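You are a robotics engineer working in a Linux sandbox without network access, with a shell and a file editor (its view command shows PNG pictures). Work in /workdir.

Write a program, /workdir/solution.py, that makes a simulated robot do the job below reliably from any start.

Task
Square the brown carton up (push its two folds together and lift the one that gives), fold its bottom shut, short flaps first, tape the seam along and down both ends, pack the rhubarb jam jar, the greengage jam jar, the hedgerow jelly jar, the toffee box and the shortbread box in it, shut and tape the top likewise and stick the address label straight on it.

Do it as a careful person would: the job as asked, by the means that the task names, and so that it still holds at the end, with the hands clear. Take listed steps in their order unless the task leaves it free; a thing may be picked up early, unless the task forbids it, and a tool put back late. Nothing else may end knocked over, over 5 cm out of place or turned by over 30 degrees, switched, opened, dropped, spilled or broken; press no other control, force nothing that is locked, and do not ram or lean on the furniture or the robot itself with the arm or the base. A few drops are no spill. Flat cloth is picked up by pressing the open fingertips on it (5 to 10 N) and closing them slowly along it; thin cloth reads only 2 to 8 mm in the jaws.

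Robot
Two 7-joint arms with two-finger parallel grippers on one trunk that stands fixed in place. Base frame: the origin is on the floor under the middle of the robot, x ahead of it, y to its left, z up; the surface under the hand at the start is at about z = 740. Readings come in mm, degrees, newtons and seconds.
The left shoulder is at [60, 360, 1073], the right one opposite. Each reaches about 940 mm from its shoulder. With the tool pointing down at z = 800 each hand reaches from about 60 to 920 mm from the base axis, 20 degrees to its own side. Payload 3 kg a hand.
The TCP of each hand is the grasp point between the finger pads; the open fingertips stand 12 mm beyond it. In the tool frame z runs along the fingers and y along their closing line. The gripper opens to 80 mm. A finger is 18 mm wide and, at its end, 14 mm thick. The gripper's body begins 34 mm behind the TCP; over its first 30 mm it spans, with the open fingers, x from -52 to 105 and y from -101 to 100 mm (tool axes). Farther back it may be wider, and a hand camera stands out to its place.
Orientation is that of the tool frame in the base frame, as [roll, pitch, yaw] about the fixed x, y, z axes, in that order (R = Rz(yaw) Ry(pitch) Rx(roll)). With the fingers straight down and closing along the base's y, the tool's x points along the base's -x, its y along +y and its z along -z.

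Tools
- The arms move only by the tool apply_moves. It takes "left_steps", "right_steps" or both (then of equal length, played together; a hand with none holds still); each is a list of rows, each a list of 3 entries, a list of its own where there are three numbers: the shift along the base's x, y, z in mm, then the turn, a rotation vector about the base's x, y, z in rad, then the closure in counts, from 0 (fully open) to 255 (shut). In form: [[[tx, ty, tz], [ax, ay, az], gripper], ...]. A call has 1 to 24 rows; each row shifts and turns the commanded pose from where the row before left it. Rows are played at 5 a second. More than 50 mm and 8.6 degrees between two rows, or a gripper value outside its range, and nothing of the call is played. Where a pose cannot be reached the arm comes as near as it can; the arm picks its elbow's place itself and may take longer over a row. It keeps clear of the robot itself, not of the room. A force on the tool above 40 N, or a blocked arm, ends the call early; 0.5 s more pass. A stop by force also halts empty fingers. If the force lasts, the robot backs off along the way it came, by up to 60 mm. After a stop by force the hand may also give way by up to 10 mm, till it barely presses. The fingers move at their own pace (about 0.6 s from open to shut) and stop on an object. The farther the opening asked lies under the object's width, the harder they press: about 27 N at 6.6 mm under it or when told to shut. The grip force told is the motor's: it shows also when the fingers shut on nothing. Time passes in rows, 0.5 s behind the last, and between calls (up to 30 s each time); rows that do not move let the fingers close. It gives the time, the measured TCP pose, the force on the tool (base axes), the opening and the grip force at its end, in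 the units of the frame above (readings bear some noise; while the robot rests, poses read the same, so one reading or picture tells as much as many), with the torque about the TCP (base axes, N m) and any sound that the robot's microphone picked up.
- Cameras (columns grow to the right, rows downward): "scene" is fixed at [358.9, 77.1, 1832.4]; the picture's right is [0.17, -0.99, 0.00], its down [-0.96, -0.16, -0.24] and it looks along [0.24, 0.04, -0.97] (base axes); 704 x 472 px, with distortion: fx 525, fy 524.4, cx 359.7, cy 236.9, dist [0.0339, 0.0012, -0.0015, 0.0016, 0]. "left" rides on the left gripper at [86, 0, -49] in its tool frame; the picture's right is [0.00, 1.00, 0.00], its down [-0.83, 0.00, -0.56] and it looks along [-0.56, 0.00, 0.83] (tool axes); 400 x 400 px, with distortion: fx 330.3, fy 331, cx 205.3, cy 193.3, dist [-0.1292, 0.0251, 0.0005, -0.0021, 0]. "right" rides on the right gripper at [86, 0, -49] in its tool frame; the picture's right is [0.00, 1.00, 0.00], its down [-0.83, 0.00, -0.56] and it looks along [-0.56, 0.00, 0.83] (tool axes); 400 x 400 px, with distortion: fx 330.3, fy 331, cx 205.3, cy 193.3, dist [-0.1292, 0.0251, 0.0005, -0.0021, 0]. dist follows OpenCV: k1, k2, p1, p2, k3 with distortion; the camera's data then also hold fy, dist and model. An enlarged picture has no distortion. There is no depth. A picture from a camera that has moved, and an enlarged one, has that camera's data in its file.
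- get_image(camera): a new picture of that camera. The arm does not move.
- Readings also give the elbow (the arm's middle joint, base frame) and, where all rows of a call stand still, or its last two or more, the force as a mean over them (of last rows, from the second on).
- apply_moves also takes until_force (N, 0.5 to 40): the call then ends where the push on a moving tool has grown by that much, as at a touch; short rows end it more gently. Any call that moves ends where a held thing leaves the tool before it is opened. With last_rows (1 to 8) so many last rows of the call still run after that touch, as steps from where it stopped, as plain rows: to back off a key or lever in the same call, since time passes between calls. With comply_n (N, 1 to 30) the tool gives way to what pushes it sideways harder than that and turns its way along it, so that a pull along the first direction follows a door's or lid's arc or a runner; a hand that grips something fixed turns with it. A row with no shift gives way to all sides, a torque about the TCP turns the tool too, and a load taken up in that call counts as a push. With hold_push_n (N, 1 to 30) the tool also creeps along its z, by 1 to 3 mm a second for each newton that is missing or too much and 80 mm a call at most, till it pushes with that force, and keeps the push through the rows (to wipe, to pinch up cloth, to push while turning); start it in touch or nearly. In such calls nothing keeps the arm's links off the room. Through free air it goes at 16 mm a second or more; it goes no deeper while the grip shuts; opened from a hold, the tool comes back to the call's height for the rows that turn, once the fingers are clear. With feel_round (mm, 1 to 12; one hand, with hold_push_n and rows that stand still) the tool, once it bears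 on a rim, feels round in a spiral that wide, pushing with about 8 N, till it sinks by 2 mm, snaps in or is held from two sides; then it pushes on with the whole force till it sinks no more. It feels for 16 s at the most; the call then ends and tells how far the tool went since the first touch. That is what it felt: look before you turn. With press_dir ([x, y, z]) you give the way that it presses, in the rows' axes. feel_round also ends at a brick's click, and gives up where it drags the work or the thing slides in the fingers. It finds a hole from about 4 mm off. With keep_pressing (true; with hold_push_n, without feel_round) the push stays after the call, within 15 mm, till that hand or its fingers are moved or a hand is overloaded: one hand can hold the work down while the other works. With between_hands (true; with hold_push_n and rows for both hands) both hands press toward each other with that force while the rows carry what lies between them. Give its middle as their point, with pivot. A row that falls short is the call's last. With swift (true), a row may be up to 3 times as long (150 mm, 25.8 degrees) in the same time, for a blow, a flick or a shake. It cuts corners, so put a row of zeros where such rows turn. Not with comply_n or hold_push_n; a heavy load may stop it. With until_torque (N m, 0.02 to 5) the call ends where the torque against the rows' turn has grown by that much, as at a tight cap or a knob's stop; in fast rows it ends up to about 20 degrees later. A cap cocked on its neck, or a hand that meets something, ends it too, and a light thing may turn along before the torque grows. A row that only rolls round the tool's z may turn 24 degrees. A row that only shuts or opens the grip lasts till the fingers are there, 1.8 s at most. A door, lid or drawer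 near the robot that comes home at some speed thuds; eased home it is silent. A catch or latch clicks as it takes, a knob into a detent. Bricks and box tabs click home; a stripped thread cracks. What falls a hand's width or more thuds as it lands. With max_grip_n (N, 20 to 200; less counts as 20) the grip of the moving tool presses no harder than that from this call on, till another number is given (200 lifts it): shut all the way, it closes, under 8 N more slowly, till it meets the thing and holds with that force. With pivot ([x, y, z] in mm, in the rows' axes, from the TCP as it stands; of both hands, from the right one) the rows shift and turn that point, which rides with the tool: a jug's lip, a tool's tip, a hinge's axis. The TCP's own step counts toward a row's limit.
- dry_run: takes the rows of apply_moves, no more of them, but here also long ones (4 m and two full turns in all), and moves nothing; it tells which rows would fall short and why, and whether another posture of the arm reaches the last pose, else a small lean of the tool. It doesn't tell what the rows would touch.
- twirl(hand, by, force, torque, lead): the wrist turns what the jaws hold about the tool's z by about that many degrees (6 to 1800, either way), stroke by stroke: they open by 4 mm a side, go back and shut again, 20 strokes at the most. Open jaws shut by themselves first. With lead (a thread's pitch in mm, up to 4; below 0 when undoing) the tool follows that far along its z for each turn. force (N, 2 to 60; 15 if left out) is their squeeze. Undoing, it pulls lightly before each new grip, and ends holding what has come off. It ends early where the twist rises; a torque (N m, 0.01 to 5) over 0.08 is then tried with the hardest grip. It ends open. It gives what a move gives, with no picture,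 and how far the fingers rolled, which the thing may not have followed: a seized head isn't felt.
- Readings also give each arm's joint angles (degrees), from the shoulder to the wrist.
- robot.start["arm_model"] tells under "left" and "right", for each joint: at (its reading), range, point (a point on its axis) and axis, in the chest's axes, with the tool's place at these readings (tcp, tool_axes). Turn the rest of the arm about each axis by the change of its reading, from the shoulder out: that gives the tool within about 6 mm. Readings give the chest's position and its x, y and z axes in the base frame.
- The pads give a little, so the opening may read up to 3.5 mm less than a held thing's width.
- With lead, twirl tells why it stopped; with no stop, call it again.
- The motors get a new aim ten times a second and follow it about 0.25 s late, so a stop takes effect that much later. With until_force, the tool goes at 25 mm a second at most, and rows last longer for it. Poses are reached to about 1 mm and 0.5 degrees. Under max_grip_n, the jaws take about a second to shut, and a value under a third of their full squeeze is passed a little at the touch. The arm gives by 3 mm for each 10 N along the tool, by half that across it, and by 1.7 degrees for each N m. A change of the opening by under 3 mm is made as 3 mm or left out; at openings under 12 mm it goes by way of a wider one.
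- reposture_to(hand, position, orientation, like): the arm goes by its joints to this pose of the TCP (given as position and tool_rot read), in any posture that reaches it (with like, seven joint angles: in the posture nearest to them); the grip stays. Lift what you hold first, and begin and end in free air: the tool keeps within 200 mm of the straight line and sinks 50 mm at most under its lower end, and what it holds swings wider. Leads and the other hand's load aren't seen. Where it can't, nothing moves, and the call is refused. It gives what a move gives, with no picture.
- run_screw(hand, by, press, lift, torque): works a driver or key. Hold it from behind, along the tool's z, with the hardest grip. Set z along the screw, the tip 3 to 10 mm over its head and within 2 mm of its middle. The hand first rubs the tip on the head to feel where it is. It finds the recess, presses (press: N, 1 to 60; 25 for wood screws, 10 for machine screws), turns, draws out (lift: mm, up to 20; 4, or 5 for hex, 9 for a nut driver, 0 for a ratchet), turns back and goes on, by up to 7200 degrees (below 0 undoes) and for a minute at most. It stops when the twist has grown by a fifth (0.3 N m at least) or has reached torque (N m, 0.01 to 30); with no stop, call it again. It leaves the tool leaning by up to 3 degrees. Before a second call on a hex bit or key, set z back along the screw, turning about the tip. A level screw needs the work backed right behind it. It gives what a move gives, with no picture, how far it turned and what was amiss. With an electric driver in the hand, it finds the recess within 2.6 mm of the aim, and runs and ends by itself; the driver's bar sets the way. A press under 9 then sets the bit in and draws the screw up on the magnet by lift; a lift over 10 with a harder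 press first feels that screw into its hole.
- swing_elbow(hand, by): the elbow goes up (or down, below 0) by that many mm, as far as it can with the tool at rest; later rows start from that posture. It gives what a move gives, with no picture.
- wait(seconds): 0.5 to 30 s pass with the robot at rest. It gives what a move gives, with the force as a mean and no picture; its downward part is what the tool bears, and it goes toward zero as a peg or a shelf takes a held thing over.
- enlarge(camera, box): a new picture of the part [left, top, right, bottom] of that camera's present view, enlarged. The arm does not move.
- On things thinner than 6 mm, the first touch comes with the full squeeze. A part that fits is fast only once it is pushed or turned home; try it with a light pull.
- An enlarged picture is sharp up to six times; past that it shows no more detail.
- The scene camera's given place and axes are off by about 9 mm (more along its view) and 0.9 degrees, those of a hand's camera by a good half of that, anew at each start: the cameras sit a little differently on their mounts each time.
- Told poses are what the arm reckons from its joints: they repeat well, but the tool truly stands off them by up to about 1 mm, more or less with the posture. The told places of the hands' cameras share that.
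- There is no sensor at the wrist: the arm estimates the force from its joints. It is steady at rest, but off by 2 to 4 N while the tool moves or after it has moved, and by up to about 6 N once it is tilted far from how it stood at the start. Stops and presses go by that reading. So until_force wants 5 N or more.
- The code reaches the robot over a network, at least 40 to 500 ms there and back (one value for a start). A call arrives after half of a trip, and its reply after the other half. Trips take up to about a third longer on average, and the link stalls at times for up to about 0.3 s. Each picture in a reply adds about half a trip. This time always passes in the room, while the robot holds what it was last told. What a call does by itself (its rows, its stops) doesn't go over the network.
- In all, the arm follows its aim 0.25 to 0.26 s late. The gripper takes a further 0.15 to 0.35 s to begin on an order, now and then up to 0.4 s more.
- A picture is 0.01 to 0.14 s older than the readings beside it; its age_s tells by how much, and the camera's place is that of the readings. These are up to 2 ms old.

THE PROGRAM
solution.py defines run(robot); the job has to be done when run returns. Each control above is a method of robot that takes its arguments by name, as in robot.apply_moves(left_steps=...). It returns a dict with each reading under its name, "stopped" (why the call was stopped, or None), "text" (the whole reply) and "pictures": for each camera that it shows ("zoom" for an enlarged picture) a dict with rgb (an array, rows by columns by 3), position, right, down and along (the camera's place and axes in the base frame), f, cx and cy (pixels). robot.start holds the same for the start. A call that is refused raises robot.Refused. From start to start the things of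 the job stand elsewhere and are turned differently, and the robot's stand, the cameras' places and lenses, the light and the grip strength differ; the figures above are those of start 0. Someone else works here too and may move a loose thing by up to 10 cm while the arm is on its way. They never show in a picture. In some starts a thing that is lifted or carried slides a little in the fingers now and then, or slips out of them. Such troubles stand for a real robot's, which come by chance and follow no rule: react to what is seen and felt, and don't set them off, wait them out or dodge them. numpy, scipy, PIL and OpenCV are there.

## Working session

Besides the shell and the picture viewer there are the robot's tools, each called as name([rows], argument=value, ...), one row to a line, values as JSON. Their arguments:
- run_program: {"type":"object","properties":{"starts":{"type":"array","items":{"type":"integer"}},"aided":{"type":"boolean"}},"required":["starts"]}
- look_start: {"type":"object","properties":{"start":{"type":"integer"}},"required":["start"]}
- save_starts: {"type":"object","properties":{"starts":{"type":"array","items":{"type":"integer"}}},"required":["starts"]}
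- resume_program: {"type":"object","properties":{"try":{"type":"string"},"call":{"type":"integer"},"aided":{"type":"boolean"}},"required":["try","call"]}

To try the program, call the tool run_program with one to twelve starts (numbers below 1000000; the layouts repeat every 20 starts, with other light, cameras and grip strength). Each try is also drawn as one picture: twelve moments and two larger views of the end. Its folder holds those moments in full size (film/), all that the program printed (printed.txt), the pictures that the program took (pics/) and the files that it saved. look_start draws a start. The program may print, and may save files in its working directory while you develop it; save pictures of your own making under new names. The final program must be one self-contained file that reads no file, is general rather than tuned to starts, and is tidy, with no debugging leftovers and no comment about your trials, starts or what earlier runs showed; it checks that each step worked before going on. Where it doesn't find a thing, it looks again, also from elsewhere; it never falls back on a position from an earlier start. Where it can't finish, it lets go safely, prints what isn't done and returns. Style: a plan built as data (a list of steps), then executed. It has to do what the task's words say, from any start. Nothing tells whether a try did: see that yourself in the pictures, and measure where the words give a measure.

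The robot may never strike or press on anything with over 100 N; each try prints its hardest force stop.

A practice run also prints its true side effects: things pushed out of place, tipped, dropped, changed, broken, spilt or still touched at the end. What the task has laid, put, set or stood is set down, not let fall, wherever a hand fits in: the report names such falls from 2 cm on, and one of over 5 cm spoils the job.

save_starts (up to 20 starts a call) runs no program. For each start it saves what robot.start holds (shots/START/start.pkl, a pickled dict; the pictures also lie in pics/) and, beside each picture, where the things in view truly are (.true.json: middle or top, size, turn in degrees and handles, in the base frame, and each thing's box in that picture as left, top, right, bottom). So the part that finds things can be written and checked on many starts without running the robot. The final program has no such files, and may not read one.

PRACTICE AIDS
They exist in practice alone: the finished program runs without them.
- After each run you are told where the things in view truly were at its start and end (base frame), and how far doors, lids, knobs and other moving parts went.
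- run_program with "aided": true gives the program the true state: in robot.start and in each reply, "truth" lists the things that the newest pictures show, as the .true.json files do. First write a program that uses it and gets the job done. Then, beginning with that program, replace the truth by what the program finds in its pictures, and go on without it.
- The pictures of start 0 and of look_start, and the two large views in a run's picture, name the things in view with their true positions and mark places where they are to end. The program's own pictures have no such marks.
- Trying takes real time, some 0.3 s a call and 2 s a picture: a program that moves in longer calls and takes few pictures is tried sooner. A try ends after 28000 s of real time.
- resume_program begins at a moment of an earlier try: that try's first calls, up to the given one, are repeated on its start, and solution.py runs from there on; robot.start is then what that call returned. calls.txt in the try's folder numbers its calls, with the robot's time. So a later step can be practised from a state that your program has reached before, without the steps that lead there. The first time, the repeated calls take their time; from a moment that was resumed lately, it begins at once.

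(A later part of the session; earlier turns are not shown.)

```bash
cd /workdir; ls; wc -l src/*; cat src/10_head.py src/20_things.py
```

```text
data
dev
pics
runs
shots
solution.py
src
start0
tools
view
   89 src/10_head.py
  106 src/20_things.py
  213 src/30_vision.py
  165 src/40_arms.py
  136 src/50_find.py
  195 src/55_goods.py
  285 src/60_carton.py
  186 src/70_tape.py
   66 src/80_plan.py
   68 src/9_dev.py
 1509 total
"""Make up a flat carton, pack five goods in it, tape it shut and label it.

All things are found with the two hand cameras, which are first calibrated on the
outline of the flat carton. Lengths are in mm, angles in degrees, forces in N.
Heights count from the table top, and a *place* is (x, y, yaw) on the table.
"""
import itertools
from collections import namedtuple

import cv2
import numpy as np
from scipy.optimize import least_squares
from scipy.spatial import cKDTree
from scipy.spatial.transform import Rotation

# ------------------------------------------------------------------ geometry

X, Y, Z = np.eye(3)
TABLE = 740.0 * Z                           # the table top over the floor
HANDS = ("left", "right")
SIDE = {"left": 1, "right": -1}


class Trouble(Exception):
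    """A step did not work."""


def unit(v):
    return np.asarray(v, float) / np.linalg.norm(v)


def turn(axis, degrees):
    return Rotation.from_rotvec(unit(axis) * np.radians(degrees)).as_matrix()


def sin(degrees):
    return np.sin(np.radians(degrees))


def cos(degrees):
    return np.cos(np.radians(degrees))


def wrap(angle, period=360):
    return (angle + period / 2) % period - period / 2


def frame(z, x=None, y=None):
    """Tool axes from the fingers' direction and a hint for one other axis."""
    z = unit(z)
    y = unit(np.cross(z, x)) if y is None else unit(y - z * np.dot(y, z))
    return np.column_stack([np.cross(y, z), y, z])


def down(yaw=0.0):
    """Fingers straight down; at yaw 0 they close along y and the camera faces outward."""
    return turn(Z, yaw) @ frame(-Z, x=-X)


def world(place, points):
    """Points given in the frame of a place, in the base frame."""
    return np.asarray(points, float) @ turn(Z, place[2]).T + [place[0], place[1], 0]


def local(place, points):
    return (np.asarray(points, float) - [place[0], place[1], 0]) @ turn(Z, place[2])


def lattice(*axes):
    """All combinations of the given coordinates, one per row."""
    grids = np.meshgrid(*axes, indexing="ij")
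    return np.column_stack([g.ravel() for g in grids]).astype(float)


def span(low, high, step):
    return np.linspace(low, high, int(round(abs(high - low) / step)) + 1)


def ring(radius, heights, centre=(0, 0), count=24):
    angles, z = lattice(np.arange(count) * 360 / count, heights).T
    return np.column_stack([centre[0] + radius * cos(angles), centre[1] + radius * sin(angles), z])


def border(half_x, half_y, height, step=15):
    """Points round a level rectangle."""
    return np.vstack([lattice(span(-half_x, half_x, step), [-half_y, half_y], [height]),
                      lattice([-half_x, half_x], span(-half_y, half_y, step), [height])])


# ------------------------------------------------------------------ the things

# The carton: half sizes to the middle of the walls and to their outsides.
CARD, FLAP, WALL = 3.5, 80.0, 101.0
HALF_L, HALF_W = 117.0, 81.7
OUTER_L, OUTER_W = 118.5, 83.5
TUBE = 131.0                                # half length of the open tube
BOTTOM_UP, UPRIGHT = 182.0, 103.0           # height of the long flaps' hinges in either stance
SHORT_DROP = 4.0                            # the short flaps' hinges lie this much lower

# colour: what it looks like; solids: convex parts as corner lists, for any extra parameters;
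# rim: outline edges count from this height up; on, off: points that show the colour or not.
Shape = namedtuple("Shape", "colour solids rim on off yaws")


def flat_carton():
    """The flat carton round its middle; the long wall of the lower layer is on the left."""
    solids = [lattice([-TUBE, TUBE], [-31.5, 191.5], [0, 3.5]),
              lattice([-TUBE, TUBE], [-191, 31.5], [9, 12.5]),
              lattice([-127.5, 127.5], [38.5, 191.5], [6.5, 10]),
              lattice([-127.5, 127.5], [-191, -38.5], [2.5, 6]),
              lattice([-50, 50], [-195, 195], [3, 10])]
    on = np.vstack([border(120, 185, 10, 30), border(60, 100, 10, 60)])
    return Shape("card", lambda: solids, 0, on, border(142, 206, 10, 30), span(-90, 85, 5))


def lying_tube():
    """The opened carton on its long wall; the parameter is the angle of the short walls."""
    def solids(angle=87.0):
        y, z = -2 * HALF_W * cos(angle), 2 * HALF_W * sin(angle) + CARD / 2
        sides = [np.vstack([lattice([-127, 127], [s * 115.5, s * OUTER_L], [6]),
                            lattice([-127, 127], [y + s * 115.5, y + s * OUTER_L], [z - 4])]) for s in (1, -1)]
        return [lattice([-TUBE, TUBE], [-112.5, 112.5], [0, CARD]),
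                lattice([-TUBE, TUBE], [y - 112.5, y + 112.5], [z - CARD / 2, z + CARD / 2])] + sides
    on = np.vstack([border(120, 104, 165, 30) - 8 * Y, border(120, 104, 3, 30)])
    return Shape("card", solids, 0, on, border(160, 145, 165, 30), span(-30, 30, 5))


def standing_carton(hinge, angles):
    """The carton with its upper flaps (far, near, left, right) folded inward by these angles."""
    def solids(*flaps):
        parts = [lattice([-OUTER_L, OUTER_L], [-OUTER_W, OUTER_W], [3, hinge - 2])]
        hinges = [(X, HALF_L, 77.5, hinge - SHORT_DROP), (-X, HALF_L, 77.5, hinge - SHORT_DROP),
                  (Y, HALF_W, 112.5, hinge), (-Y, HALF_W, 112.5, hinge)]
        for (out, half, width, height), angle in zip(hinges, flaps or angles):
            axes = np.array([Z * cos(angle) - out * sin(angle), np.cross(Z, out), out * cos(angle) + Z * sin(angle)])
            parts.append(lattice([0, FLAP], [-width, width], [-CARD / 2, CARD / 2]) @ axes + out * half + Z * height)
        return parts
    on = np.vstack([border(110, 75, 8, 30), border(110, 75, hinge - 5, 30)]
                   + [0.85 * part + 0.15 * part.mean(0) for part in solids()[1:]])
    return Shape("card", solids, 0, on, border(220, 190, hinge, 40), span(-30, 30, 5))


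def jar():
    on = np.vstack([ring(19, [62], count=12), ring(9, [62], count=4)])
    return Shape("gold", lambda: [ring(22.7, [52, 62])], 61, on, ring(32, [62], count=16), [0])


def packet(colour, half, height):
    solid = lattice([-half, half], [-20, 20], [0, height])
    on = lattice(span(5 - half, half - 5, 10), [-14, -6, 6, 14], [height])
    return Shape(colour, lambda: [solid], height - 1, on, border(half + 7, 27, height), span(-90, 80, 10))


def tape_gun():
    """The gun on its side: x runs along the handle to the nose, the roll lies toward +y."""
    solids = [lattice([-152, -21], [-26.5, -5.5], [12, 46]), ring(38, [54, 55], (38.5, 11))]
    on = np.vstack([lattice(span(-145, -30, 8), [-16], [46]), ring(28, [55], (38.5, 11), 16)])
    off = np.vstack([lattice(span(-145, -30, 16), [-40, 8], [46]), ring(47, [55], (38.5, 11), 16)])
    return Shape("red", lambda: solids, 0, on, off, span(-180, 174, 6))


def address_label(height):
    solid = lattice([-57, 57], [-38, 38], [height])
    return Shape("white", lambda: [solid], 0, border(53, 34, height, 8), border(62, 43, height, 8), span(-24, 24, 3))


def label_feeder():
    """The feeder, known by the dark top that shows round the label; the origin is the label's middle."""
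    on = np.vstack([lattice(span(-20, 75, 12), [-50, 50], [75]), lattice([66, 78], span(-48, 48, 12), [75])])
    off = np.vstack([lattice(span(-50, 50, 12), [-33, 0, 33], [75]), lattice([98], span(-60, 60, 15), [75])])
    return Shape("dark", None, 0, on, off, span(-30, 30, 6))


def leaflet():
    """The leaning leaflet, known by its drawings; the origin is the middle of its front edge."""
    def sheet(points):
        return np.array([[up * cos(63), across, up * sin(63)] for across, up in points])
    drawings = [(y + dy, 48 + up) for y in (102, -103) for dy, up in ((-28, 0), (28, 0), (0, 24))]
    drawings += [(y + dy, 140) for y in (150, 50, -50) for dy in (-18, 18)]
    drawings += [(y, 228) for y in (150, 50, -50, -150)]
    paper = [(y, 45) for y in (-190, -170, -35, 0, 35, 170, 190)] + [(y, 140) for y in (-180, -150, -120)]
    paper += [(y, up) for y in (-100, 0, 100) for up in (0, 98, 185)]
    return Shape("ink", None, 0, sheet(drawings), sheet(paper), span(-24, 24, 3))


# tint: the colour of a jar's jam; half: half length; width: what the fingers span; slot: its place in
# the carton; offset: how far off its middle a box is taken, so that the finger goes between two jars.
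Good = namedtuple("Good", "name shape tint height half width slot offset")
GOODS = [Good("rhubarb jam jar", jar(), (0.36, -0.04), 62, 25, 50, (-66, 24), 0),
         Good("greengage jam jar", jar(), (-0.05, 0.30), 62, 25, 50, (66, 24), 0),
         Good("hedgerow jelly jar", jar(), (0.06, -0.03), 62, 25, 50, (0, 24), 0),
         Good("toffee box", packet("blue", 30, 60), None, 60, 30, 40, (-40, -28), 7),
         Good("shortbread box", packet("yellow", 40, 55), None, 55, 40, 40, (40, -28), 7)]
```

```bash
cd /workdir; cat src/40_arms.py
```

```text
# ------------------------------------------------------------------ the arms

Pose = namedtuple("Pose", "p R opening")
SHUT, OPEN = 0, 80
CAMERA, CAMERA_SLOPE = np.array([86.0, 0, -49]), 34.1


class Slipped(Trouble):
    """The held thing has left the fingers."""


def at(place, pose):
    """A pose given in the frame of a place, in the base frame."""
    return Pose(world(place, pose.p), turn(Z, place[2]) @ pose.R, pose.opening)


def moved(pose, shift):
    return pose._replace(p=pose.p + shift)


def backed(pose, distance):
    return moved(pose, -distance * pose.R[:, 2])


def raised(pose, height):
    return moved(pose, Z * max(height - pose.p[2], 0))


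def opened(pose, opening):
    return pose._replace(opening=opening)


def camera_pose(target, azimuth, slope, distance):
    """The hand camera looks at the target toward the azimuth, by the slope off straight down."""
    along = turn(Z, azimuth) @ [sin(slope), 0, -cos(slope)]
    R = turn(Z, azimuth) @ turn(Y, CAMERA_SLOPE - slope) @ down()
    return Pose(target - distance * along - R @ CAMERA, R, OPEN)


def heading(hand, pose):
    """The yaw of a hand that points roughly down, counted within the range of its wrist."""
    middle = -45 * SIDE[hand]
    return middle + wrap(np.degrees(np.arctan2(-pose.R[1, 0], -pose.R[0, 0])) - middle)


def reachable(hand, pose):
    """Whether the arm reaches a pose that points roughly down, with some room to spare."""
    x, y, z = backed(pose, 210).p + TABLE - [60, 360 * SIDE[hand], 1073]
    roll = SIDE[hand] * (heading(hand, pose) - np.degrees(np.arctan2(y, x)))
    return 200 < np.hypot(np.hypot(x, y) - 88, z) < 700 and -190 < roll < 100


def clearance(pose, points, load=None):
    """The room between the points and a hand that comes in along its fingers, with its load (radius, depth)."""
    x, y, z = ((points - pose.p) @ pose.R).T
    half = pose.opening / 2
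    parts = [(-9, 9, half + 17, 12), (-10, 10, half + 22, 4), (-13, 13, half + 27, -9),
             (-28, 28, 101, -34), (-52, 110, 18, -44), (-70, 70, 70, -110)]
    if load:
        parts.append((-load[0], load[0], load[0], load[1]))
    return min(np.max([low - x, x - high, np.abs(y) - wide, z - front], axis=0).min()
               for low, high, wide, front in parts)


class Arms:
    """Moves the hands through lists of poses and keeps track of what each was last told."""

    def __init__(self, robot):
        self.robot, self.reading, self.sounds = robot, dict(robot.start), []
        self.aim = {hand: self.measured(hand) for hand in HANDS}
        self.gains, self.mount_error = {}, {hand: np.zeros(6) for hand in HANDS}

    def measured(self, hand):
        R = Rotation.from_euler("xyz", self.reading[hand + "_tool_rot"], True).as_matrix()
        return Pose(self.reading[hand + "_position"] - TABLE, R, self.reading[hand + "_grip_width"])

    def force(self, hand):
        return np.array(self.reading[hand + "_ft_force"])

    def call(self, control, **arguments):
        try:
            reply = getattr(self.robot, control)(**arguments)
        except self.robot.Refused as refusal:
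            raise Trouble(f"{control} was refused: {refusal}")
        self.reading.update(reply)
        self.sounds += [line for line in reply["text"].splitlines() if line.startswith("heard")]
        return reply

    def settle(self, hands):
        """Take the measured poses as the commanded ones, as the robot does after a stop."""
        for hand in hands:
            self.aim[hand] = opened(self.measured(hand), self.aim[hand].opening)

    def move(self, place=(0, 0, 0), left=(), right=(), step=40, sweep=7, rest=0, **options):
        """Play both paths, given in the frame of the place, together: step and sweep are per row."""
        paths = {hand: [at(place, pose) for pose in path] for hand, path in zip(HANDS, (left, right)) if path}
        tracks = {hand: [self.aim[hand]] for hand in paths}
        for index in range(max(map(len, paths.values()))):
            legs = {hand: (tracks[hand][-1], path[min(index, len(path) - 1)]) for hand, path in paths.items()}
            turns = {hand: Rotation.from_matrix(b.R @ a.R.T).as_rotvec() for hand, (a, b) in legs.items()}
            count = int(np.ceil(max(max(np.linalg.norm(b.p - a.p) / step, 1e-3,
                                        np.degrees(np.linalg.norm(turns[hand])) / sweep)
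                                    for hand, (a, b) in legs.items())))
            for hand, (a, b) in legs.items():
                tracks[hand] += [Pose(a.p + (b.p - a.p) * k, Rotation.from_rotvec(turns[hand] * k).as_matrix() @ a.R,
                                      b.opening) for k in np.arange(1, count + 1) / count]
        tracks = {hand: track + track[-1:] * rest for hand, track in tracks.items()}
        for first in range(0, max(map(len, tracks.values())) - 1, 24):
            self.play({hand: track[first:first + 25] for hand, track in tracks.items()}, options)

    def play(self, tracks, options):
        rows = {hand + "_steps": [[(b.p - a.p).tolist(), Rotation.from_matrix(b.R @ a.R.T).as_rotvec().tolist(),
                                   int(np.clip(round(255 * (1 - b.opening / OPEN)), 0, 255))]
                                  for a, b in zip(track, track[1:])] for hand, track in tracks.items()}
        stopped = self.call("apply_moves", **rows, **options)["stopped"]
        self.aim.update({hand: track[-1] for hand, track in tracks.items()})
        if stopped:
            self.settle(HANDS)
            raise (Slipped if "left the tool" in stopped else Trouble)(stopped)
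        if "hold_push_n" in options:
            self.settle(tracks)
        for hand in tracks:
            if np.linalg.norm(self.measured(hand).p - self.aim[hand].p) > 25:
                raise Trouble(f"the {hand} hand fell short of its aim")

    def drive(self, hand, path, place=(0, 0, 0), **options):
        self.move(place, **{hand: path}, **options)

    def both(self, place, pose_of, values, **options):
        """Move both hands through pose_of(side, value) for each of the values."""
        self.move(place, *([pose_of(SIDE[hand], value) for value in values] for hand in HANDS), **options)

    def grip(self, hand, opening, **options):
        self.drive(hand, [opened(self.aim[hand], opening)], **options)
        return self.measured(hand).opening

    def route(self, hand, goal, height):
        """A way up to the height, across, turning the way that the wrist can, and down to the goal."""
        a, b = raised(self.aim[hand], height), raised(goal, height)
        half_turn = (heading(hand, b) - heading(hand, a)) / 2
        tilt = Rotation.from_matrix(b.R @ (turn(Z, 2 * half_turn) @ a.R).T).as_rotvec()
        R = turn(Z, -half_turn) @ Rotation.from_rotvec(tilt / 2).as_matrix() @ turn(Z, 2 * half_turn) @ a.R
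        return [a, Pose((a.p + b.p) / 2, R, b.opening), b, goal]

    def travel(self, height, place=(0, 0, 0), **goals):
        self.move(**{hand: self.route(hand, at(place, goal), height) for hand, goal in goals.items()})

    def reposture(self, hand, pose):
        """Go to a pose in free air with the elbow back in its ordinary place."""
        self.call("reposture_to", hand=hand, position=(pose.p + TABLE).tolist(),
                  orientation=Rotation.from_matrix(pose.R).as_euler("xyz", True).tolist(),
                  like=[0, 0, 0, 130, 0, 50, float(SIDE[hand] * heading(hand, pose))])
        self.settle([hand])

    def wait(self, seconds):
        self.call("wait", seconds=seconds)

    def look(self, hand):
        picture = self.call("get_image", camera=hand)["pictures"][hand]
        if hand not in self.gains:
            self.gains[hand] = white_balance(picture["rgb"])
        tool = self.measured(hand)
        return View(hand, picture, tool, tool.opening, self.gains[hand], self.mount_error)
```

```bash
cd /workdir; cat src/60_carton.py
```

```text
# ------------------------------------------------------------------ shaping and turning the carton

CREASE_TIME = 30                            # how long a fold is held so that it takes a set


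def near(a, b, distance, angle):
    return apart(a, b) < distance and abs(wrap(a[2] - b[2], 180)) < angle


def slide_carton(job, attempt):
    """Drag the flat carton under the open fingertips to where both folds can be reached."""
    arms = job.arms
    for _ in range(5):
        locate_carton(job, flat_carton())
        job.carton[2] = wrap(job.carton[2], 180)
        if near(job.carton, job.squaring_spot, 10, 4):
            return
        pad = Pose(26 * Z, down(), OPEN)
        arms.travel(200, job.carton, right=moved(pad, 25 * Z))
        arms.drive("right", [pad], job.carton, step=10)
        arms.drive("right", [pad], job.carton, rest=3, hold_push_n=12)
        pad = pad._replace(p=arms.aim["right"].p * Z)
        off_the_gun = job.carton + [0, np.clip(job.squaring_spot[1] - job.carton[1], 0, 25), 0]
        arms.drive("right", [at(off_the_gun, pad), at(job.squaring_spot, pad)], step=10, sweep=2, hold_push_n=12)
    raise Trouble("the flat carton does not slide to its spot")


def fence(y, z, lean=0):
    """The left fingertips, spread along the fold, with their inner edge at y, z."""
    R = frame([0, -sin(lean), -cos(lean)], x=Y)
    return Pose([0, y, z] - R @ [-9, 0, 12], R, 55)


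def hook(y, z, lean=11):
    """The right hand's outer fingertip at y, z; the inner one rides on top of the carton."""
    R = turn(X, lean) @ down()
    return Pose([0, y, z] - R @ [0, -40, 12], R, OPEN)


def on_top(angle, gap):
    return hook(-OUTER_L - 160 * cos(angle), 7 + 160 * sin(angle) + gap, 0)


def overbend(job, angle):
    """Drag the upper wall well past square, let the folds set there and bring it back."""
    arms = job.arms
    arms.drive("right", [on_top(a, -2) for a in span(angle, 129, 6)], job.carton, step=8, sweep=2)
    arms.wait(CREASE_TIME)
    arms.drive("right", [on_top(a, -1) for a in span(129, 80, 7)] + [on_top(80, 15)], job.carton, step=8)
    job.carton = np.array([*world(job.carton, -15 * Y)[:2], job.carton[2]])


def square_up(job, attempt):
    """Push the two folds together, lift the right one as it gives and set the folds square."""
    arms = job.arms
    if attempt:
        slide_carton(job, 0)
    wall = np.array([*world(job.carton, 80 * Y)[:2], job.carton[2]])
    arms.travel(200, wall, left=fence(127, 100), right=hook(-287, 100))
    arms.move(wall, [fence(123, 30), fence(123, 1)], [hook(-284, 30), hook(-284, 3.7)], step=10, until_force=15)
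    arms.move(wall, [fence(100, 1)], [hook(-260, 3.7)], step=7, rest=2)
    require(arms.force("left")[1] - arms.force("right")[1] > 24, "the fingers have missed the folds")

    def opening(side, angle):
        squeeze = 15 * np.interp(angle, [6, 14, 30], [1, 0.5, 0.2]) - CARD * sin(angle)
        lean = np.interp(angle, [25, 80], [0, 35])
        if side > 0:
            return fence(115 - squeeze, 1 + 18 * sin(lean), lean)
        return hook(-115 - 160 * cos(angle) + squeeze, 160 * sin(angle) - 1.9)

    arms.both(wall, opening, (4, 6, 9, 12, 16, 20, 25, 30, 38, 45, 52, 60, 68, 75, 82, 86), step=10)
    arms.drive("right", [hook(-OUTER_L - 160 * cos(88), 150)], wall, step=4)
    arms.drive("left", [fence(135, 22, 35), fence(175, 140, 35), fence(260, 260)], wall)
    job.carton = np.array([*world(wall, 5 * Y)[:2], wall[2]])
    overbend(job, 90)
    for _ in range(3):
        angle = locate_carton(job, lying_tube(), [85])[0]
        if angle > 78:
            job.carton[:2] = world(job.carton, -0.7 * HALF_W * cos(angle) * Y)[:2]
            return
        arms.travel(240, job.carton, right=on_top(angle - 3, 10))
        overbend(job, angle - 3)
    raise Trouble("the carton does not stay square")


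def turn_over(job, sweep, outside, squeeze, opening, offset, leans, reach):
    """Squeeze the carton between the fingertips of both hands, turn it about y and set it down.

    outside is half its size between the hands, offset the height of the touch over the turning
    axis, and reach its extent from that axis: ahead, below and above.
    """
    arms = job.arms

    def press(side, state):
        angle, half, lift = state
        rolled, lean = turn(Y, angle), np.interp(angle, [0, sweep], leans)
        height = reach[0] * abs(sin(angle)) + max(reach[1] * cos(angle), -reach[2] * cos(angle))
        closing = side * rolled @ X
        R = turn(closing, -lean) @ frame(-side * Y, y=closing)
        touch = Z * (height + lift) + rolled @ [0, side * (half + 9 * abs(sin(lean))), offset]
        return Pose(touch - 12 * R[:, 2], R, opening)

    ready = {hand: Pose(np.array([0, SIDE[hand] * (outside + 80), 320.0]), down(-90 * SIDE[hand]), opening)
             for hand in HANDS}
    arms.travel(320, job.carton, **ready)
    wide, tight = outside + 16, outside - squeeze
    arms.both(job.carton, press, [(0, wide + 10, 130), (0, wide, 20)])
    arms.both(job.carton, press, [(0, wide, 0), (0, tight, 0)], step=5, rest=3)
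    arms.both(job.carton, press, [(0, tight, 15)], step=5, rest=1)
    arms.both(job.carton, press, [(angle, tight, 15) for angle in span(15, sweep, 15)])
    arms.both(job.carton, press, [(sweep, tight, 0)], step=5, rest=2)
    arms.both(job.carton, press, [(sweep, wide, 0)], step=8)
    arms.both(job.carton, press, [(sweep, wide, 60), (sweep, wide + 25, 170)])
    arms.move(job.carton, *([opened(ready[hand], OPEN)] for hand in HANDS))


def expect_flaps(job, hinge, angles, complaint, tolerance=20, hands=HANDS):
    """Find the standing carton and check that its flaps stand at about these angles."""
    seen = locate_carton(job, standing_carton(hinge, angles), angles, hands)
    require(np.abs(seen - angles).max() < tolerance, complaint)
    return seen


def stand_bottom_up(job, attempt):
    """Stand the open tube on its far end, so that the bottom flaps point up."""
    if attempt:
        locate_carton(job, lying_tube(), [87])
    turn_over(job, 90, OUTER_L, 4.5, 50, 35, (-10, 0), (TUBE, OUTER_W, OUTER_W))
    job.carton[2] += 90
    expect_flaps(job, BOTTOM_UP, (0, 0, 0, 0), "the carton does not stand open on its end")


def on_flap(out, half, hinge, angle, reach, face=1):
    """A point on a flap's outer (1) or inner (-1) face, and the normal of that face."""
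    normal = face * (out * cos(angle) + Z * sin(angle))
    return out * half + Z * hinge + reach * (Z * cos(angle) - out * sin(angle)) + normal * CARD / 2, normal


def flap_pose(out, half, hinge, angle, reach, lean, face=1, shift=0):
    """Both fingertips on a flap, spread along its hinge, the hand leaning outward."""
    point, normal = on_flap(out, half, hinge, angle, reach, face)
    along = np.cross(Z, out)
    R = turn(along, lean) @ frame(-Z, x=out)
    return Pose(point + along * shift + normal * 9 * abs(normal @ R[:, 0]) - 12 * R[:, 2], R, OPEN)


def fold_short_bottom_flaps(job, attempt):
    """Both hands bend the short flaps far in at once, so that the light carton stays put."""
    arms = job.arms

    def pushing(side, angle):
        R = turn(Y, 10 * side) @ down(-90)
        point = on_flap(side * X, HALF_L, BOTTOM_UP - SHORT_DROP, angle, 48)[0] - 30 * Y
        return Pose(point - R @ [0, -54 * side, 12], R, OPEN)

    arms.travel(330, job.carton, **{hand: moved(pushing(SIDE[hand], -15), 70 * Z) for hand in HANDS})
    arms.both(job.carton, pushing, [-15, *span(0, 130, 13)], step=10)
    arms.wait(CREASE_TIME)
    arms.both(job.carton, pushing, [110, 90, 70, 50], step=10)
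    expect_flaps(job, BOTTOM_UP, (85, 85, 0, 0), "the short bottom flaps do not stay folded")


def swing_carton(job, attempt):
    """Take the carton by one long flap and slide it round till the seam runs away from the robot."""
    arms = job.arms
    pinch = Pose(np.array([0, -HALF_W, BOTTOM_UP + 66]), down(), 40)
    arms.travel(360, left=Pose(np.array([450.0, 420, 360]), down(-45), OPEN), right=at(job.carton, moved(pinch, 60 * Z)))
    arms.drive("right", [pinch], job.carton, until_force=10)
    require(arms.grip("right", SHUT) < 8, "the flap is not between the fingers")
    places = [job.carton + (job.taping_spot - job.carton) * k for k in span(0, 1, 1 / 8)]
    arms.drive("right", [at(place, opened(pinch, SHUT)) for place in places], step=15, sweep=4)
    arms.grip("right", 40)
    job.carton = job.taping_spot.copy()
    expect_flaps(job, BOTTOM_UP, (85, 85, 0, 0), "the flaps have sprung open")
    require(near(job.carton, job.taping_spot, 12, 5), "the carton is not on its spot")


def astride(height):
    """The left fingertips on both long flaps, one on either side of the seam, at the near end."""
    return Pose(np.array([-85, 0, height + 12.0]), down(), 50)


def require_press(job, hinge):
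    arms = job.arms
    require(arms.force("left")[2] > 5 and arms.measured("left").p[2] < hinge + 22, "the long flaps do not lie shut")


def fold_long_bottom_flaps(job, attempt):
    """Crease both long flaps down over the short ones and keep them shut with the left hand."""
    arms = job.arms

    def pushing(side, angle):
        return flap_pose(side * Y, HALF_W, BOTTOM_UP, angle, 58, 27)

    arms.travel(340, job.carton, **{hand: moved(pushing(SIDE[hand], -20), 70 * Z) for hand in HANDS})
    arms.both(job.carton, pushing, [-20, *span(0, 88, 15)], step=10)
    arms.wait(CREASE_TIME)
    arms.both(job.carton, pushing, [70, 50, 30], step=10)
    arms.move(job.carton, [moved(pushing(1, 30), [0, 30, 70])], [moved(pushing(-1, 30), [0, -60, 70])])
    arms.travel(BOTTOM_UP + 110, job.carton, left=astride(BOTTOM_UP + 65),
                right=Pose(np.array([0, -300, 330.0]), down(70), OPEN))
    job.anchor = at(job.carton, astride(BOTTOM_UP - 4))
    arms.drive("left", [job.anchor], step=6, rest=2)
    require_press(job, BOTTOM_UP)


def turn_upright(job, attempt):
    turn_over(job, 180, OUTER_W, 6.5, OPEN, -28, (-12, 12), (OUTER_L, TUBE, 53))
    expect_flaps(job, UPRIGHT, (0, 0, 0, 0), "the carton does not stand upright and open")


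def spread_flaps(job, attempt):
    """Bend all four top flaps outward, two opposite ones at a time, to make room for the hand."""
    arms = job.arms

    def long(side, angle):
        return flap_pose(side * Y, HALF_W, UPRIGHT, angle, 60, np.interp(-angle, [90, 141], [8, 15]), face=-1)

    def short(side, angle):
        return flap_pose(side * X, HALF_L, UPRIGHT - SHORT_DROP, angle, 60, 3 if side > 0 else 8, face=-1)

    arms.travel(260, job.carton, **{hand: moved(long(SIDE[hand], 12), 60 * Z) for hand in HANDS})
    arms.both(job.carton, long, [12, *span(0, -141, 14)], step=12)
    arms.wait(CREASE_TIME)
    arms.both(job.carton, long, [-120, -100, -80, -60], step=12)
    arms.travel(280, job.carton, left=Pose(np.array([135, 140, 280.0]), down(-135), OPEN),
                right=Pose(np.array([-115, -140, 280.0]), down(45), OPEN))
    arms.move(job.carton, *([moved(short(SIDE[hand], 15), 110 * Z), moved(short(SIDE[hand], 15), 30 * Z)]
                            for hand in HANDS))
    arms.both(job.carton, short, [*span(15, -60, 15), -40, -20, 0], step=12)
    arms.travel(280, job.carton, left=Pose(np.array([70, 200, 300.0]), down(-100), OPEN),
                right=Pose(np.array([-90, -200, 300.0]), down(45), OPEN))
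    expect_flaps(job, UPRIGHT, SPREAD_FLAPS, "the top flaps do not stay spread", 15)
    arms.reposture("right", Pose(np.array([450.0, -400, 330]), down(45), OPEN))


def fold_short_top_flaps(job, attempt):
    """The left hand hooks each short flap in; the weight of the goods keeps the carton in place."""
    arms = job.arms
    expect_flaps(job, UPRIGHT, SPREAD_FLAPS, "the top flaps are not as they were left", 25)
    for out in (X, -X):
        def hooking(angle):
            point = on_flap(out, HALF_L, UPRIGHT - SHORT_DROP, angle, np.interp(angle, [0, 60, 108], [68, 58, 42]))[0]
            return Pose(point - out * np.interp(angle, [85, 95], [40, 54]) + 12 * Z, down(-90), OPEN)

        arms.travel(240, job.carton, left=moved(hooking(-44), 50 * Z), right=Pose(np.array([-60, -330, 300.0]), down(80), OPEN))
        arms.drive("left", [hooking(angle) for angle in (-44, *span(-30, 90, 15), 100, 110)], job.carton, step=12)
        arms.wait(CREASE_TIME)
        arms.drive("left", [hooking(angle) for angle in (90, 70, 50)], job.carton, step=20)
    expect_flaps(job, UPRIGHT, (65, 65, -84, -84), "the short top flaps do not stay folded")


def fold_long_top_flaps(job, attempt):
    """Fold the right flap over the held short ones, then the left flap, and keep both shut with the left hand."""
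    arms, carton = job.arms, job.carton

    def lifting(side, angle):
        lean = np.interp(angle, [-80, -20], [45, 30] if side > 0 else [40, 50])
        return flap_pose(side * Y, HALF_W, UPRIGHT, angle, np.interp(angle, [-60, 0], [68, 58]), lean, shift=-40 * side)

    def under(side):
        start = lifting(side, -99)
        return [moved(start, [0, 28 * side, 110]), moved(start, [0, 28 * side, 0]), start]

    def closing(angle):
        point = on_flap(Y, HALF_W, UPRIGHT, angle, np.interp(angle, [45, 90], [55, 42]))[0]
        return Pose(point + [-85, -40, 12], down(), OPEN)

    hold = Pose(np.array([0, 45, UPRIGHT + 7.5]), down(-90), OPEN)
    arms.travel(240, carton, left=moved(hold, 50 * Z), right=under(-1)[0])
    arms.move(carton, [hold], under(-1)[1:2], step=10, rest=2)
    require(arms.force("left")[2] > 2, "the fingers have missed the short flaps")
    arms.drive("right", [lifting(-1, angle) for angle in (-99, *span(-90, 60, 15))], carton, step=12)
    arms.move(carton, [moved(hold, [0, 20, 64]), *under(1)], [lifting(-1, angle) for angle in (60, 75, 94)], step=20)
    arms.drive("left", [lifting(1, angle) for angle in span(-90, 90, 15)], carton, step=12)
    arms.drive("left", [*(lifting(1, angle) for angle in (60, 30, 0)), moved(lifting(1, 0), [0, 60, 40]),
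                        moved(closing(0), [0, 100, 45]), moved(closing(0), 45 * Z), closing(0)], carton, step=20)
    arms.drive("left", [closing(angle) for angle in span(0, 90, 15)], carton, step=10, rest=2)
    arms.grip("left", 50)
    job.anchor = at(carton, astride(UPRIGHT - 4))
    arms.drive("left", [job.anchor], step=3, rest=2)
    arms.drive("right", [moved(lifting(-1, 90), [0, -30, 80]), Pose(np.array([-30, -300, 310.0]), down(90), OPEN)], carton)
    require_press(job, UPRIGHT)
```

```bash
cd /workdir; cat src/30_vision.py src/50_find.py
```

```text
# ------------------------------------------------------------------ vision

# Ranges of log(red / green) and log(green / blue) after white balance, and the mix of the
# channels that drops at the thing's outline.
COLOURS = {"card": ((0.11, 0.29), (0.16, 0.42), (1, 0, -1)),
           "ink": ((0.07, 0.80), (0.07, 1.00), (1, 0, -1)),
           "gold": ((0.00, 0.19), (0.30, 0.72), (0.4, 0.6, -1)),
           "yellow": ((0.08, 0.30), (0.66, 1.60), (0.4, 0.6, -1)),
           "blue": ((-0.70, -0.14), (-0.80, -0.26), (-1, 0, 1)),
           "red": ((0.33, 1.60), (-0.20, 0.20), (1, -1.8, 0.8)),
           "dark": ((-0.18, 0.01), (-0.22, -0.04), None),
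           "white": ((-0.07, 0.07), (-0.09, 0.10), (0.3, 0.4, 0.3))}
CANVAS, MIDDLE = 440, 220.0


def white_balance(rgb):
    """Channel gains that make the table top, the largest bright and even patch, grey."""
    image = cv2.GaussianBlur(rgb.astype(np.float32), (0, 0), 1.5)
    level, kernel = image.min(2), np.ones((9, 9))
    even = cv2.morphologyEx(level, cv2.MORPH_GRADIENT, kernel) < 0.1 * level
    bright = even & (level > np.percentile(level, 70))
    unclipped = bright & (image.max(2) < 245)
    grey = np.median(image[unclipped if unclipped.sum() > 2000 else bright], axis=0)
    return grey.mean() / grey


class View:
    """A hand camera's picture, freed of distortion, and where it was taken from."""

    def __init__(self, hand, picture, tool, opening, gains, mount_error):
        self.hand, self.focal, self.mount_error = hand, picture["f"], mount_error
        self.origin = picture["position"] - TABLE
        self.axes = np.column_stack([picture["right"], picture["down"], picture["along"]])
        lens = np.array([[picture["f"], 0, picture["cx"]], [0, picture["fy"], picture["cy"]], [0, 0, 1]])
        ideal = np.array([[self.focal, 0, MIDDLE], [0, self.focal, MIDDLE], [0, 0, 1]])
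        u, v = cv2.initUndistortRectifyMap(lens, np.array(picture["dist"], float), None, ideal,
                                           (CANVAS, CANVAS), cv2.CV_32FC1)
        raw = cv2.remap(picture["rgb"].astype(np.float32), u, v, cv2.INTER_LINEAR, borderMode=cv2.BORDER_REPLICATE)
        self.glare = raw.max(2) > 247
        self.image = cv2.GaussianBlur(raw * np.float32(gains), (0, 0), 0.6)
        rows, columns = picture["rgb"].shape[:2]
        self.clear = np.float32((u > 1) & (v > 1) & (u < columns - 2) & (v < rows - 2))
        self.clear[[0, -1]] = self.clear[:, [0, -1]] = 0
        for side in (1, -1):
            finger = np.vstack([lattice([-13, 13], [opening / 2 - 3, opening / 2 + 19], [15]),
                                lattice([-15, 15], [opening / 2 - 3, opening / 2 + 31], [-22, -34])])
            corners = self.project(finger * [1, side, 1] @ tool[1].T + tool[0])
            cv2.fillConvexPoly(self.clear, cv2.convexHull(np.int32(corners)), 0)
        self.masks = {}

    def project(self, points, error=None):
        error = self.mount_error[self.hand] if error is None else error
        seen = ((points - self.origin) @ self.axes - error[:3]) @ Rotation.from_rotvec(error[3:], True).as_matrix()
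        return MIDDLE + self.focal * seen[..., :2] / np.maximum(seen[..., 2:], 1)

    def mask(self, colour):
        if colour not in self.masks:
            logs = np.log(cv2.GaussianBlur(self.image, (0, 0), 0.6) + 4)
            (a0, a1), (b0, b1), _ = COLOURS[colour]
            a, b = logs[..., 0] - logs[..., 1], logs[..., 1] - logs[..., 2]
            mask = (a > a0) & (a < a1) & (b > b0) & (b < b1)
            if colour == "gold":
                mask |= self.gleam(mask | (self.glare & (b > 0.1)))
            if colour == "white":
                mask |= self.glare
            self.masks[colour] = np.float32(mask)
        return self.masks[colour]

    def gleam(self, gold):
        """Glare on the lids: small overexposed patches that are mostly ringed with gold."""
        count, labels = cv2.connectedComponents(np.uint8(self.glare))
        rims = cv2.dilate(np.float32(labels), np.ones((5, 5))).astype(int) * ~self.glare
        ringed = np.bincount(rims[gold], minlength=count) > 0.4 * np.bincount(rims.ravel(), minlength=count)
        ringed[0] = False
        return cv2.morphologyEx(np.uint8(ringed[labels] | gold), cv2.MORPH_CLOSE, np.ones((3, 3))) > 0


def pick(image, pixels):
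    """Values of an image at the nearest pixels; those outside read as its edge."""
    index = np.clip(np.rint(pixels).astype(int), 0, CANVAS - 1)
    return image[index[..., 1], index[..., 0]]


def share(views, colour, points):
    """The part of the points (last axis but one) that shows the colour, and the part in sight."""
    hits = seen = 0
    for view in views:
        pixels = view.project(points)
        clear = pick(view.clear, pixels)
        hits, seen = hits + clear * pick(view.mask(colour), pixels), seen + clear
    in_sight = (seen > 0).sum(-1)
    return (hits / np.maximum(seen, 1)).sum(-1) / np.maximum(in_sight, 0.7 * points.shape[-2]), in_sight / points.shape[-2]


def search(views, shape, spots, yaws=None):
    """The place, out of these spots and yaws, where the shape matches best, and its score."""
    best = (-np.inf, None)
    shifts = np.column_stack([spots, np.zeros(len(spots))])[:, None]
    for yaw in shape.yaws if yaws is None else yaws:
        on = share(views, shape.colour, world((0, 0, yaw), shape.on) + shifts)[0]
        likely = np.argsort(-on)[:200]
        score = on[likely] - 0.6 * share(views, shape.colour, world((0, 0, yaw), shape.off) + shifts[likely])[0]
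        if score.max() > best[0]:
            best = (score.max(), np.append(spots[likely[score.argmax()]], yaw))
    return best[1], best[0]


def around(centre, reach, step):
    return lattice(span(-reach, reach, step), span(-reach, reach, step)) + np.asarray(centre)[:2]


def outline(view, solids, lowest, error):
    """Points on the outline of the solids, as mixes of two corners, with outward image normals."""
    cover = np.zeros((CANVAS, CANVAS), np.uint8)
    corners, first, found = np.vstack(solids), 0, []
    pixels = view.project(corners, error)
    for solid in solids:
        own = np.clip(pixels[first:first + len(solid)], -3000, 3000)
        hull = cv2.convexHull(np.float32(own), returnPoints=False).ravel()
        cv2.fillConvexPoly(cover, np.int32(np.rint(own[hull] * 16)), 1, shift=4)
        for i, j in zip(hull, np.roll(hull, 1)):
            edge = own[j] - own[i]
            length = np.linalg.norm(edge)
            if min(solid[i, 2], solid[j, 2]) >= lowest and length > 1:
                normal = np.array([edge[1], -edge[0]]) / length
                normal *= np.sign(normal @ (own[i] - own.mean(0)))
                count = max(1, int(length / 5))
                found += [(first + i, first + j, (k + 0.5) / count, *normal) for k in range(count)]
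        first += len(solid)
    found = np.array(found).reshape(-1, 5)
    mix = np.zeros((len(found), len(corners)))
    for column, weight in ((0, 1 - found[:, 2]), (1, found[:, 2])):
        mix[np.arange(len(found)), found[:, column].astype(int)] = weight
    normals, spots = found[:, 3:], view.project(mix @ corners, error)
    keep = (pick(cover, spots + 2.5 * normals) == 0) & (pick(view.clear, spots) > 0)
    return mix[keep], spots[keep], normals[keep]


def edge_offsets(view, colour, spots, normals, reach):
    """How far along each normal the colour ends (NaN where it does not), in pixels."""
    steps = np.arange(-reach - 3, reach + 3.25, 0.5)
    probes = np.float32(spots[:, None] + steps[:, None] * normals[:, None])

    def profile(image):
        return cv2.remap(image, probes[..., 0], probes[..., 1], cv2.INTER_LINEAR)

    signal = profile(view.image @ np.float32(COLOURS[colour][2]))
    mask, clear = profile(view.mask(colour)), profile(view.clear)
    drop = signal[:, 4:-8] - signal[:, 8:-4]
    valid = (mask[:, :-12] > 0.5) & (clear[:, :-12] * clear[:, 12:] > 0.99) & (drop > 5)
    if colour != "white":
        valid &= mask[:, 12:] < 0.5
    offsets = steps[6:-6]
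    peak = (drop * valid * (1 - 0.5 * (offsets / reach) ** 2)).argmax(1)
    near = np.abs(offsets - offsets[peak][:, None]) <= 1.5
    weight = near * np.maximum(drop - 0.5 * drop[np.arange(len(peak)), peak][:, None], 0)
    return np.where(valid.any(1), (weight * offsets).sum(1) / (weight.sum(1) + 1e-9), np.nan)


def fit(views, shape, guess, spread, reaches=(10, 5, 2.5), calibrate=False):
    """Lay the shape's outline on the edges in the pictures.

    The parameters are a place and what else the shape takes; with calibrate, the cameras'
    mounting errors follow. Returns them and, for each view, the matched part of the outline.
    """
    size = len(guess)
    prior, spread = np.array(guess, float), np.array(spread, float)
    if calibrate:
        prior, spread = np.r_[prior, np.zeros(12)], np.r_[spread, np.tile([4, 4, 4, 0.5, 0.5, 0.5], 2)]

    def solids(values):
        return [world(values, solid) for solid in shape.solids(*values[3:size])]

    def error(view, values):
        return values[size:].reshape(2, 6)[HANDS.index(view.hand)] if calibrate else None

    def misses(values, matches):
        corners = np.vstack(solids(values))
        return [((view.project(mix @ corners, error(view, values)) - edges) * normals).sum(1)
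                for view, mix, edges, normals, _ in matches]

    values = prior.copy()
    for reach in reaches:
        matches = []
        for view in views:
            mix, spots, normals = outline(view, solids(values), shape.rim, error(view, values))
            offsets = edge_offsets(view, shape.colour, spots, normals, reach) if len(spots) else np.zeros(0)
            hit = ~np.isnan(offsets)
            matches.append((view, mix[hit], (spots + offsets[:, None] * normals)[hit], normals[hit], len(spots)))
        scale = reach / 5
        values = least_squares(lambda v: np.concatenate(misses(v, matches) + [0.3 * (v - prior) / spread]),
                               values, loss="cauchy", f_scale=scale, x_scale=spread, max_nfev=25).x
    return values, np.array([(np.abs(miss) < 1.5).sum() / max(match[4], 8)
                             for miss, match in zip(misses(values, matches), matches)])


def table_edges(views):
    """The x of the table's front edge and the y of its left edge: where the pale top meets the floor."""
    xs, ys = span(160, 760, 4), span(-320, 720, 4)
    pale = 0
    for view in views:
        level = view.image.mean(2)
        top = view.mask("white") * (level > 0.5 * np.percentile(level, 85))
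        top = cv2.morphologyEx(top, cv2.MORPH_OPEN, np.ones((7, 7)))
        pale = np.maximum(pale, pick(top * view.clear, view.project(lattice(xs, ys, [0]))))
    pale = pale.reshape(len(xs), len(ys))
    rows = np.flatnonzero(np.convolve(pale.mean(1) > 0.15, np.ones(8), "valid") == 8)
    if not len(rows):
        return None
    columns = np.flatnonzero(np.convolve(pale[rows[0]:].mean(0) > 0.3, np.ones(4), "valid") == 4)
    return (xs[rows[0]], ys[columns[-1] + 3]) if len(columns) else None


# ------------------------------------------------------------------ finding the things

class Job:
    """What is known about the table and the things on it."""

    def __init__(self, robot):
        self.arms = Arms(robot)
        self.views = []                     # the latest pictures of the whole table or of the carton
        self.front = self.left_edge = None
        self.carton = self.gun = self.label = self.leaflet = None
        self.goods = {}                     # name: place, for the goods that are still on the table
        self.squaring_spot = self.taping_spot = None
        self.gun_home = None
        self.anchor = None                  # the pose in which the left hand keeps the flaps shut
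        self.taken = None                   # the hand that holds something, and where it took it


def require(condition, complaint):
    if not condition:
        raise Trouble(complaint)


def apart(a, b):
    return np.linalg.norm(np.asarray(a)[..., :2] - np.asarray(b)[..., :2], axis=-1)


def table_spots(job, right, left, step):
    """Spots on the table, between these distances from its left edge."""
    return lattice(span(job.front + 10, job.front + 560, step), span(job.left_edge - right, job.left_edge - left, step))


def overlook(job, spread):
    """Four pictures from high over the table, with the cameras this far to either side."""
    views = []
    for slope, x, z in ((13, 360, 660), (30, 440, 590)):
        job.arms.travel(300, **{hand: camera_pose([x, SIDE[hand] * spread, z], 0, slope, 0) for hand in HANDS})
        views += [job.arms.look(hand) for hand in HANDS]
    return views


def survey(job, attempt):
    """Find the table's edges and, roughly, the flat carton."""
    job.views += overlook(job, (250, 320, 200)[attempt])
    edges = table_edges(job.views)
    require(edges, "the table is not in sight")
    job.front, job.left_edge = edges
    job.carton, score = search(job.views, flat_carton(), table_spots(job, 750, 200, 12))
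    require(score > 0.6, "the flat carton is not in sight")


def calibrate(job, attempt):
    """Find how the hand cameras sit on their mounts, from several views of the flat carton."""
    arms, views = job.arms, []
    aside = {hand: Pose(np.array([450.0, SIDE[hand] * 450, 410]), down(), OPEN) for hand in HANDS}
    for hand in HANDS:
        arms.reposture(hand, aside[hand])
    for hand in HANDS:
        for azimuth, slope in ((0, 19), (-90, 22), (70, 9)):
            pose = camera_pose(world(job.carton, 5 * Z), SIDE[hand] * (azimuth - 20 * attempt), slope, 380 / cos(slope))
            arms.travel(330, **{hand: pose})
            views.append(arms.look(hand))
        arms.travel(330, **{hand: aside[hand]})
    guess = search(views, flat_carton(), around(job.carton, 120, 10))[0]
    values, quality = fit(views + job.views, flat_carton(), guess, [30, 30, 10], (16, 10, 5, 2.5, 2.5), calibrate=True)
    job.carton = values[:3]
    require(quality[:len(views)].min() > 0.6, "the carton's outline does not match in all views")
    arms.mount_error.update(zip(HANDS, values[3:].reshape(2, 6)))


def find_things(job, attempt):
    """Find the other things in the survey's pictures and choose where to work on the carton."""
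    if attempt:
        job.views += overlook(job, (250, 330, 190)[attempt])

    def find(name, shape, spots):
        place, score = search(job.views, shape, spots)
        require(score > 0.5, f"the {name} is not in sight")
        return place

    job.gun = find("tape gun", tape_gun(), table_spots(job, 950, 550, 10))
    job.label = find("label", label_feeder(), table_spots(job, 975, 800, 8))
    job.leaflet = find("leaflet", leaflet(), table_spots(job, 750, 200, 8) + [200, 0])
    spots = table_spots(job, 700, 10, 7)
    for good in GOODS[::-1]:
        job.goods[good.name] = find(good.name, good.shape, spots)
        spots = spots[apart(spots, job.goods[good.name]) > 48]
    y = job.gun[1] + 424
    job.squaring_spot = np.array([np.clip(job.front + 165, 500, 600), y - 80, 0])
    job.taping_spot = np.array([max(np.clip(job.leaflet[0] - 245, 500, 540), job.front + 114),
                                max(min(y, 110), job.gun[1] + 300), 0])


def vantages(hand, target, slope, distance):
    """Reachable camera poses from three sides of the target, the handiest first."""
    poses = [camera_pose(target, SIDE[hand] * azimuth, slope, distance) for azimuth in (-30, -120, 45, -75, -170, 5)]
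    return [pose for pose in poses if reachable(hand, pose)][:3]


def pinpoint(job, hand, name, shape, last, free=lambda spots: spots):
    """Find a loose thing near its last place: first from where the hand is, then from higher up."""
    views = []
    for pose in [None] + vantages(hand, world(last, 40 * Z), 25, 430):
        if pose:
            job.arms.travel(280, **{hand: pose})
        views.append(job.arms.look(hand))
        near = np.add(last[2], [yaw for yaw in shape.yaws if abs(yaw) < 15])
        for spots, yaws in ((around(last, 24, 3), near), (around(last, 220 if pose else 120, 6), shape.yaws)):
            guess, score = search(views[-1:], shape, free(spots), yaws)
            if score > 0.45:
                place, quality = fit(views[-1:], shape, guess, [10, 10, 8 if len(shape.yaws) > 1 else 0.01])
                if quality[0] > 0.45:
                    return place, views[-1]
    raise Trouble(f"the {name} is not to be found")


def locate_carton(job, shape, extras=(), hands=HANDS):
    """Find the carton near its last place; returns what else the shape takes, such as flap angles."""
    arms, job.views = job.arms, []
    target = world(job.carton, Z * np.vstack(shape.solids())[:, 2].max() / 2)
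    spread = [15, 15, 6] + [12] * len(extras)
    arms.move(**{hand: [raised(arms.aim[hand], 2 * target[2] + 110)] for hand in hands})
    for azimuth in (65, 105, 35):
        for hand in hands:
            arms.reposture(hand, camera_pose(target, -SIDE[hand] * azimuth, 44, 480))
            arms.grip(hand, OPEN)
            job.views.append(arms.look(hand))
        if len(job.views) > 1:
            guesses = [job.carton, search(job.views, shape, around(job.carton, 112, 8), job.carton[2] + shape.yaws)[0]]
            values, quality = max((fit(job.views, shape, [*guess, *extras], spread, (16, 10, 5, 2.5))
                                   for guess in guesses), key=lambda result: result[1].mean())
            if quality.mean() > 0.5:
                job.carton = values[:3]
                return values[3:]
    raise Trouble("the carton does not look as it should")
```

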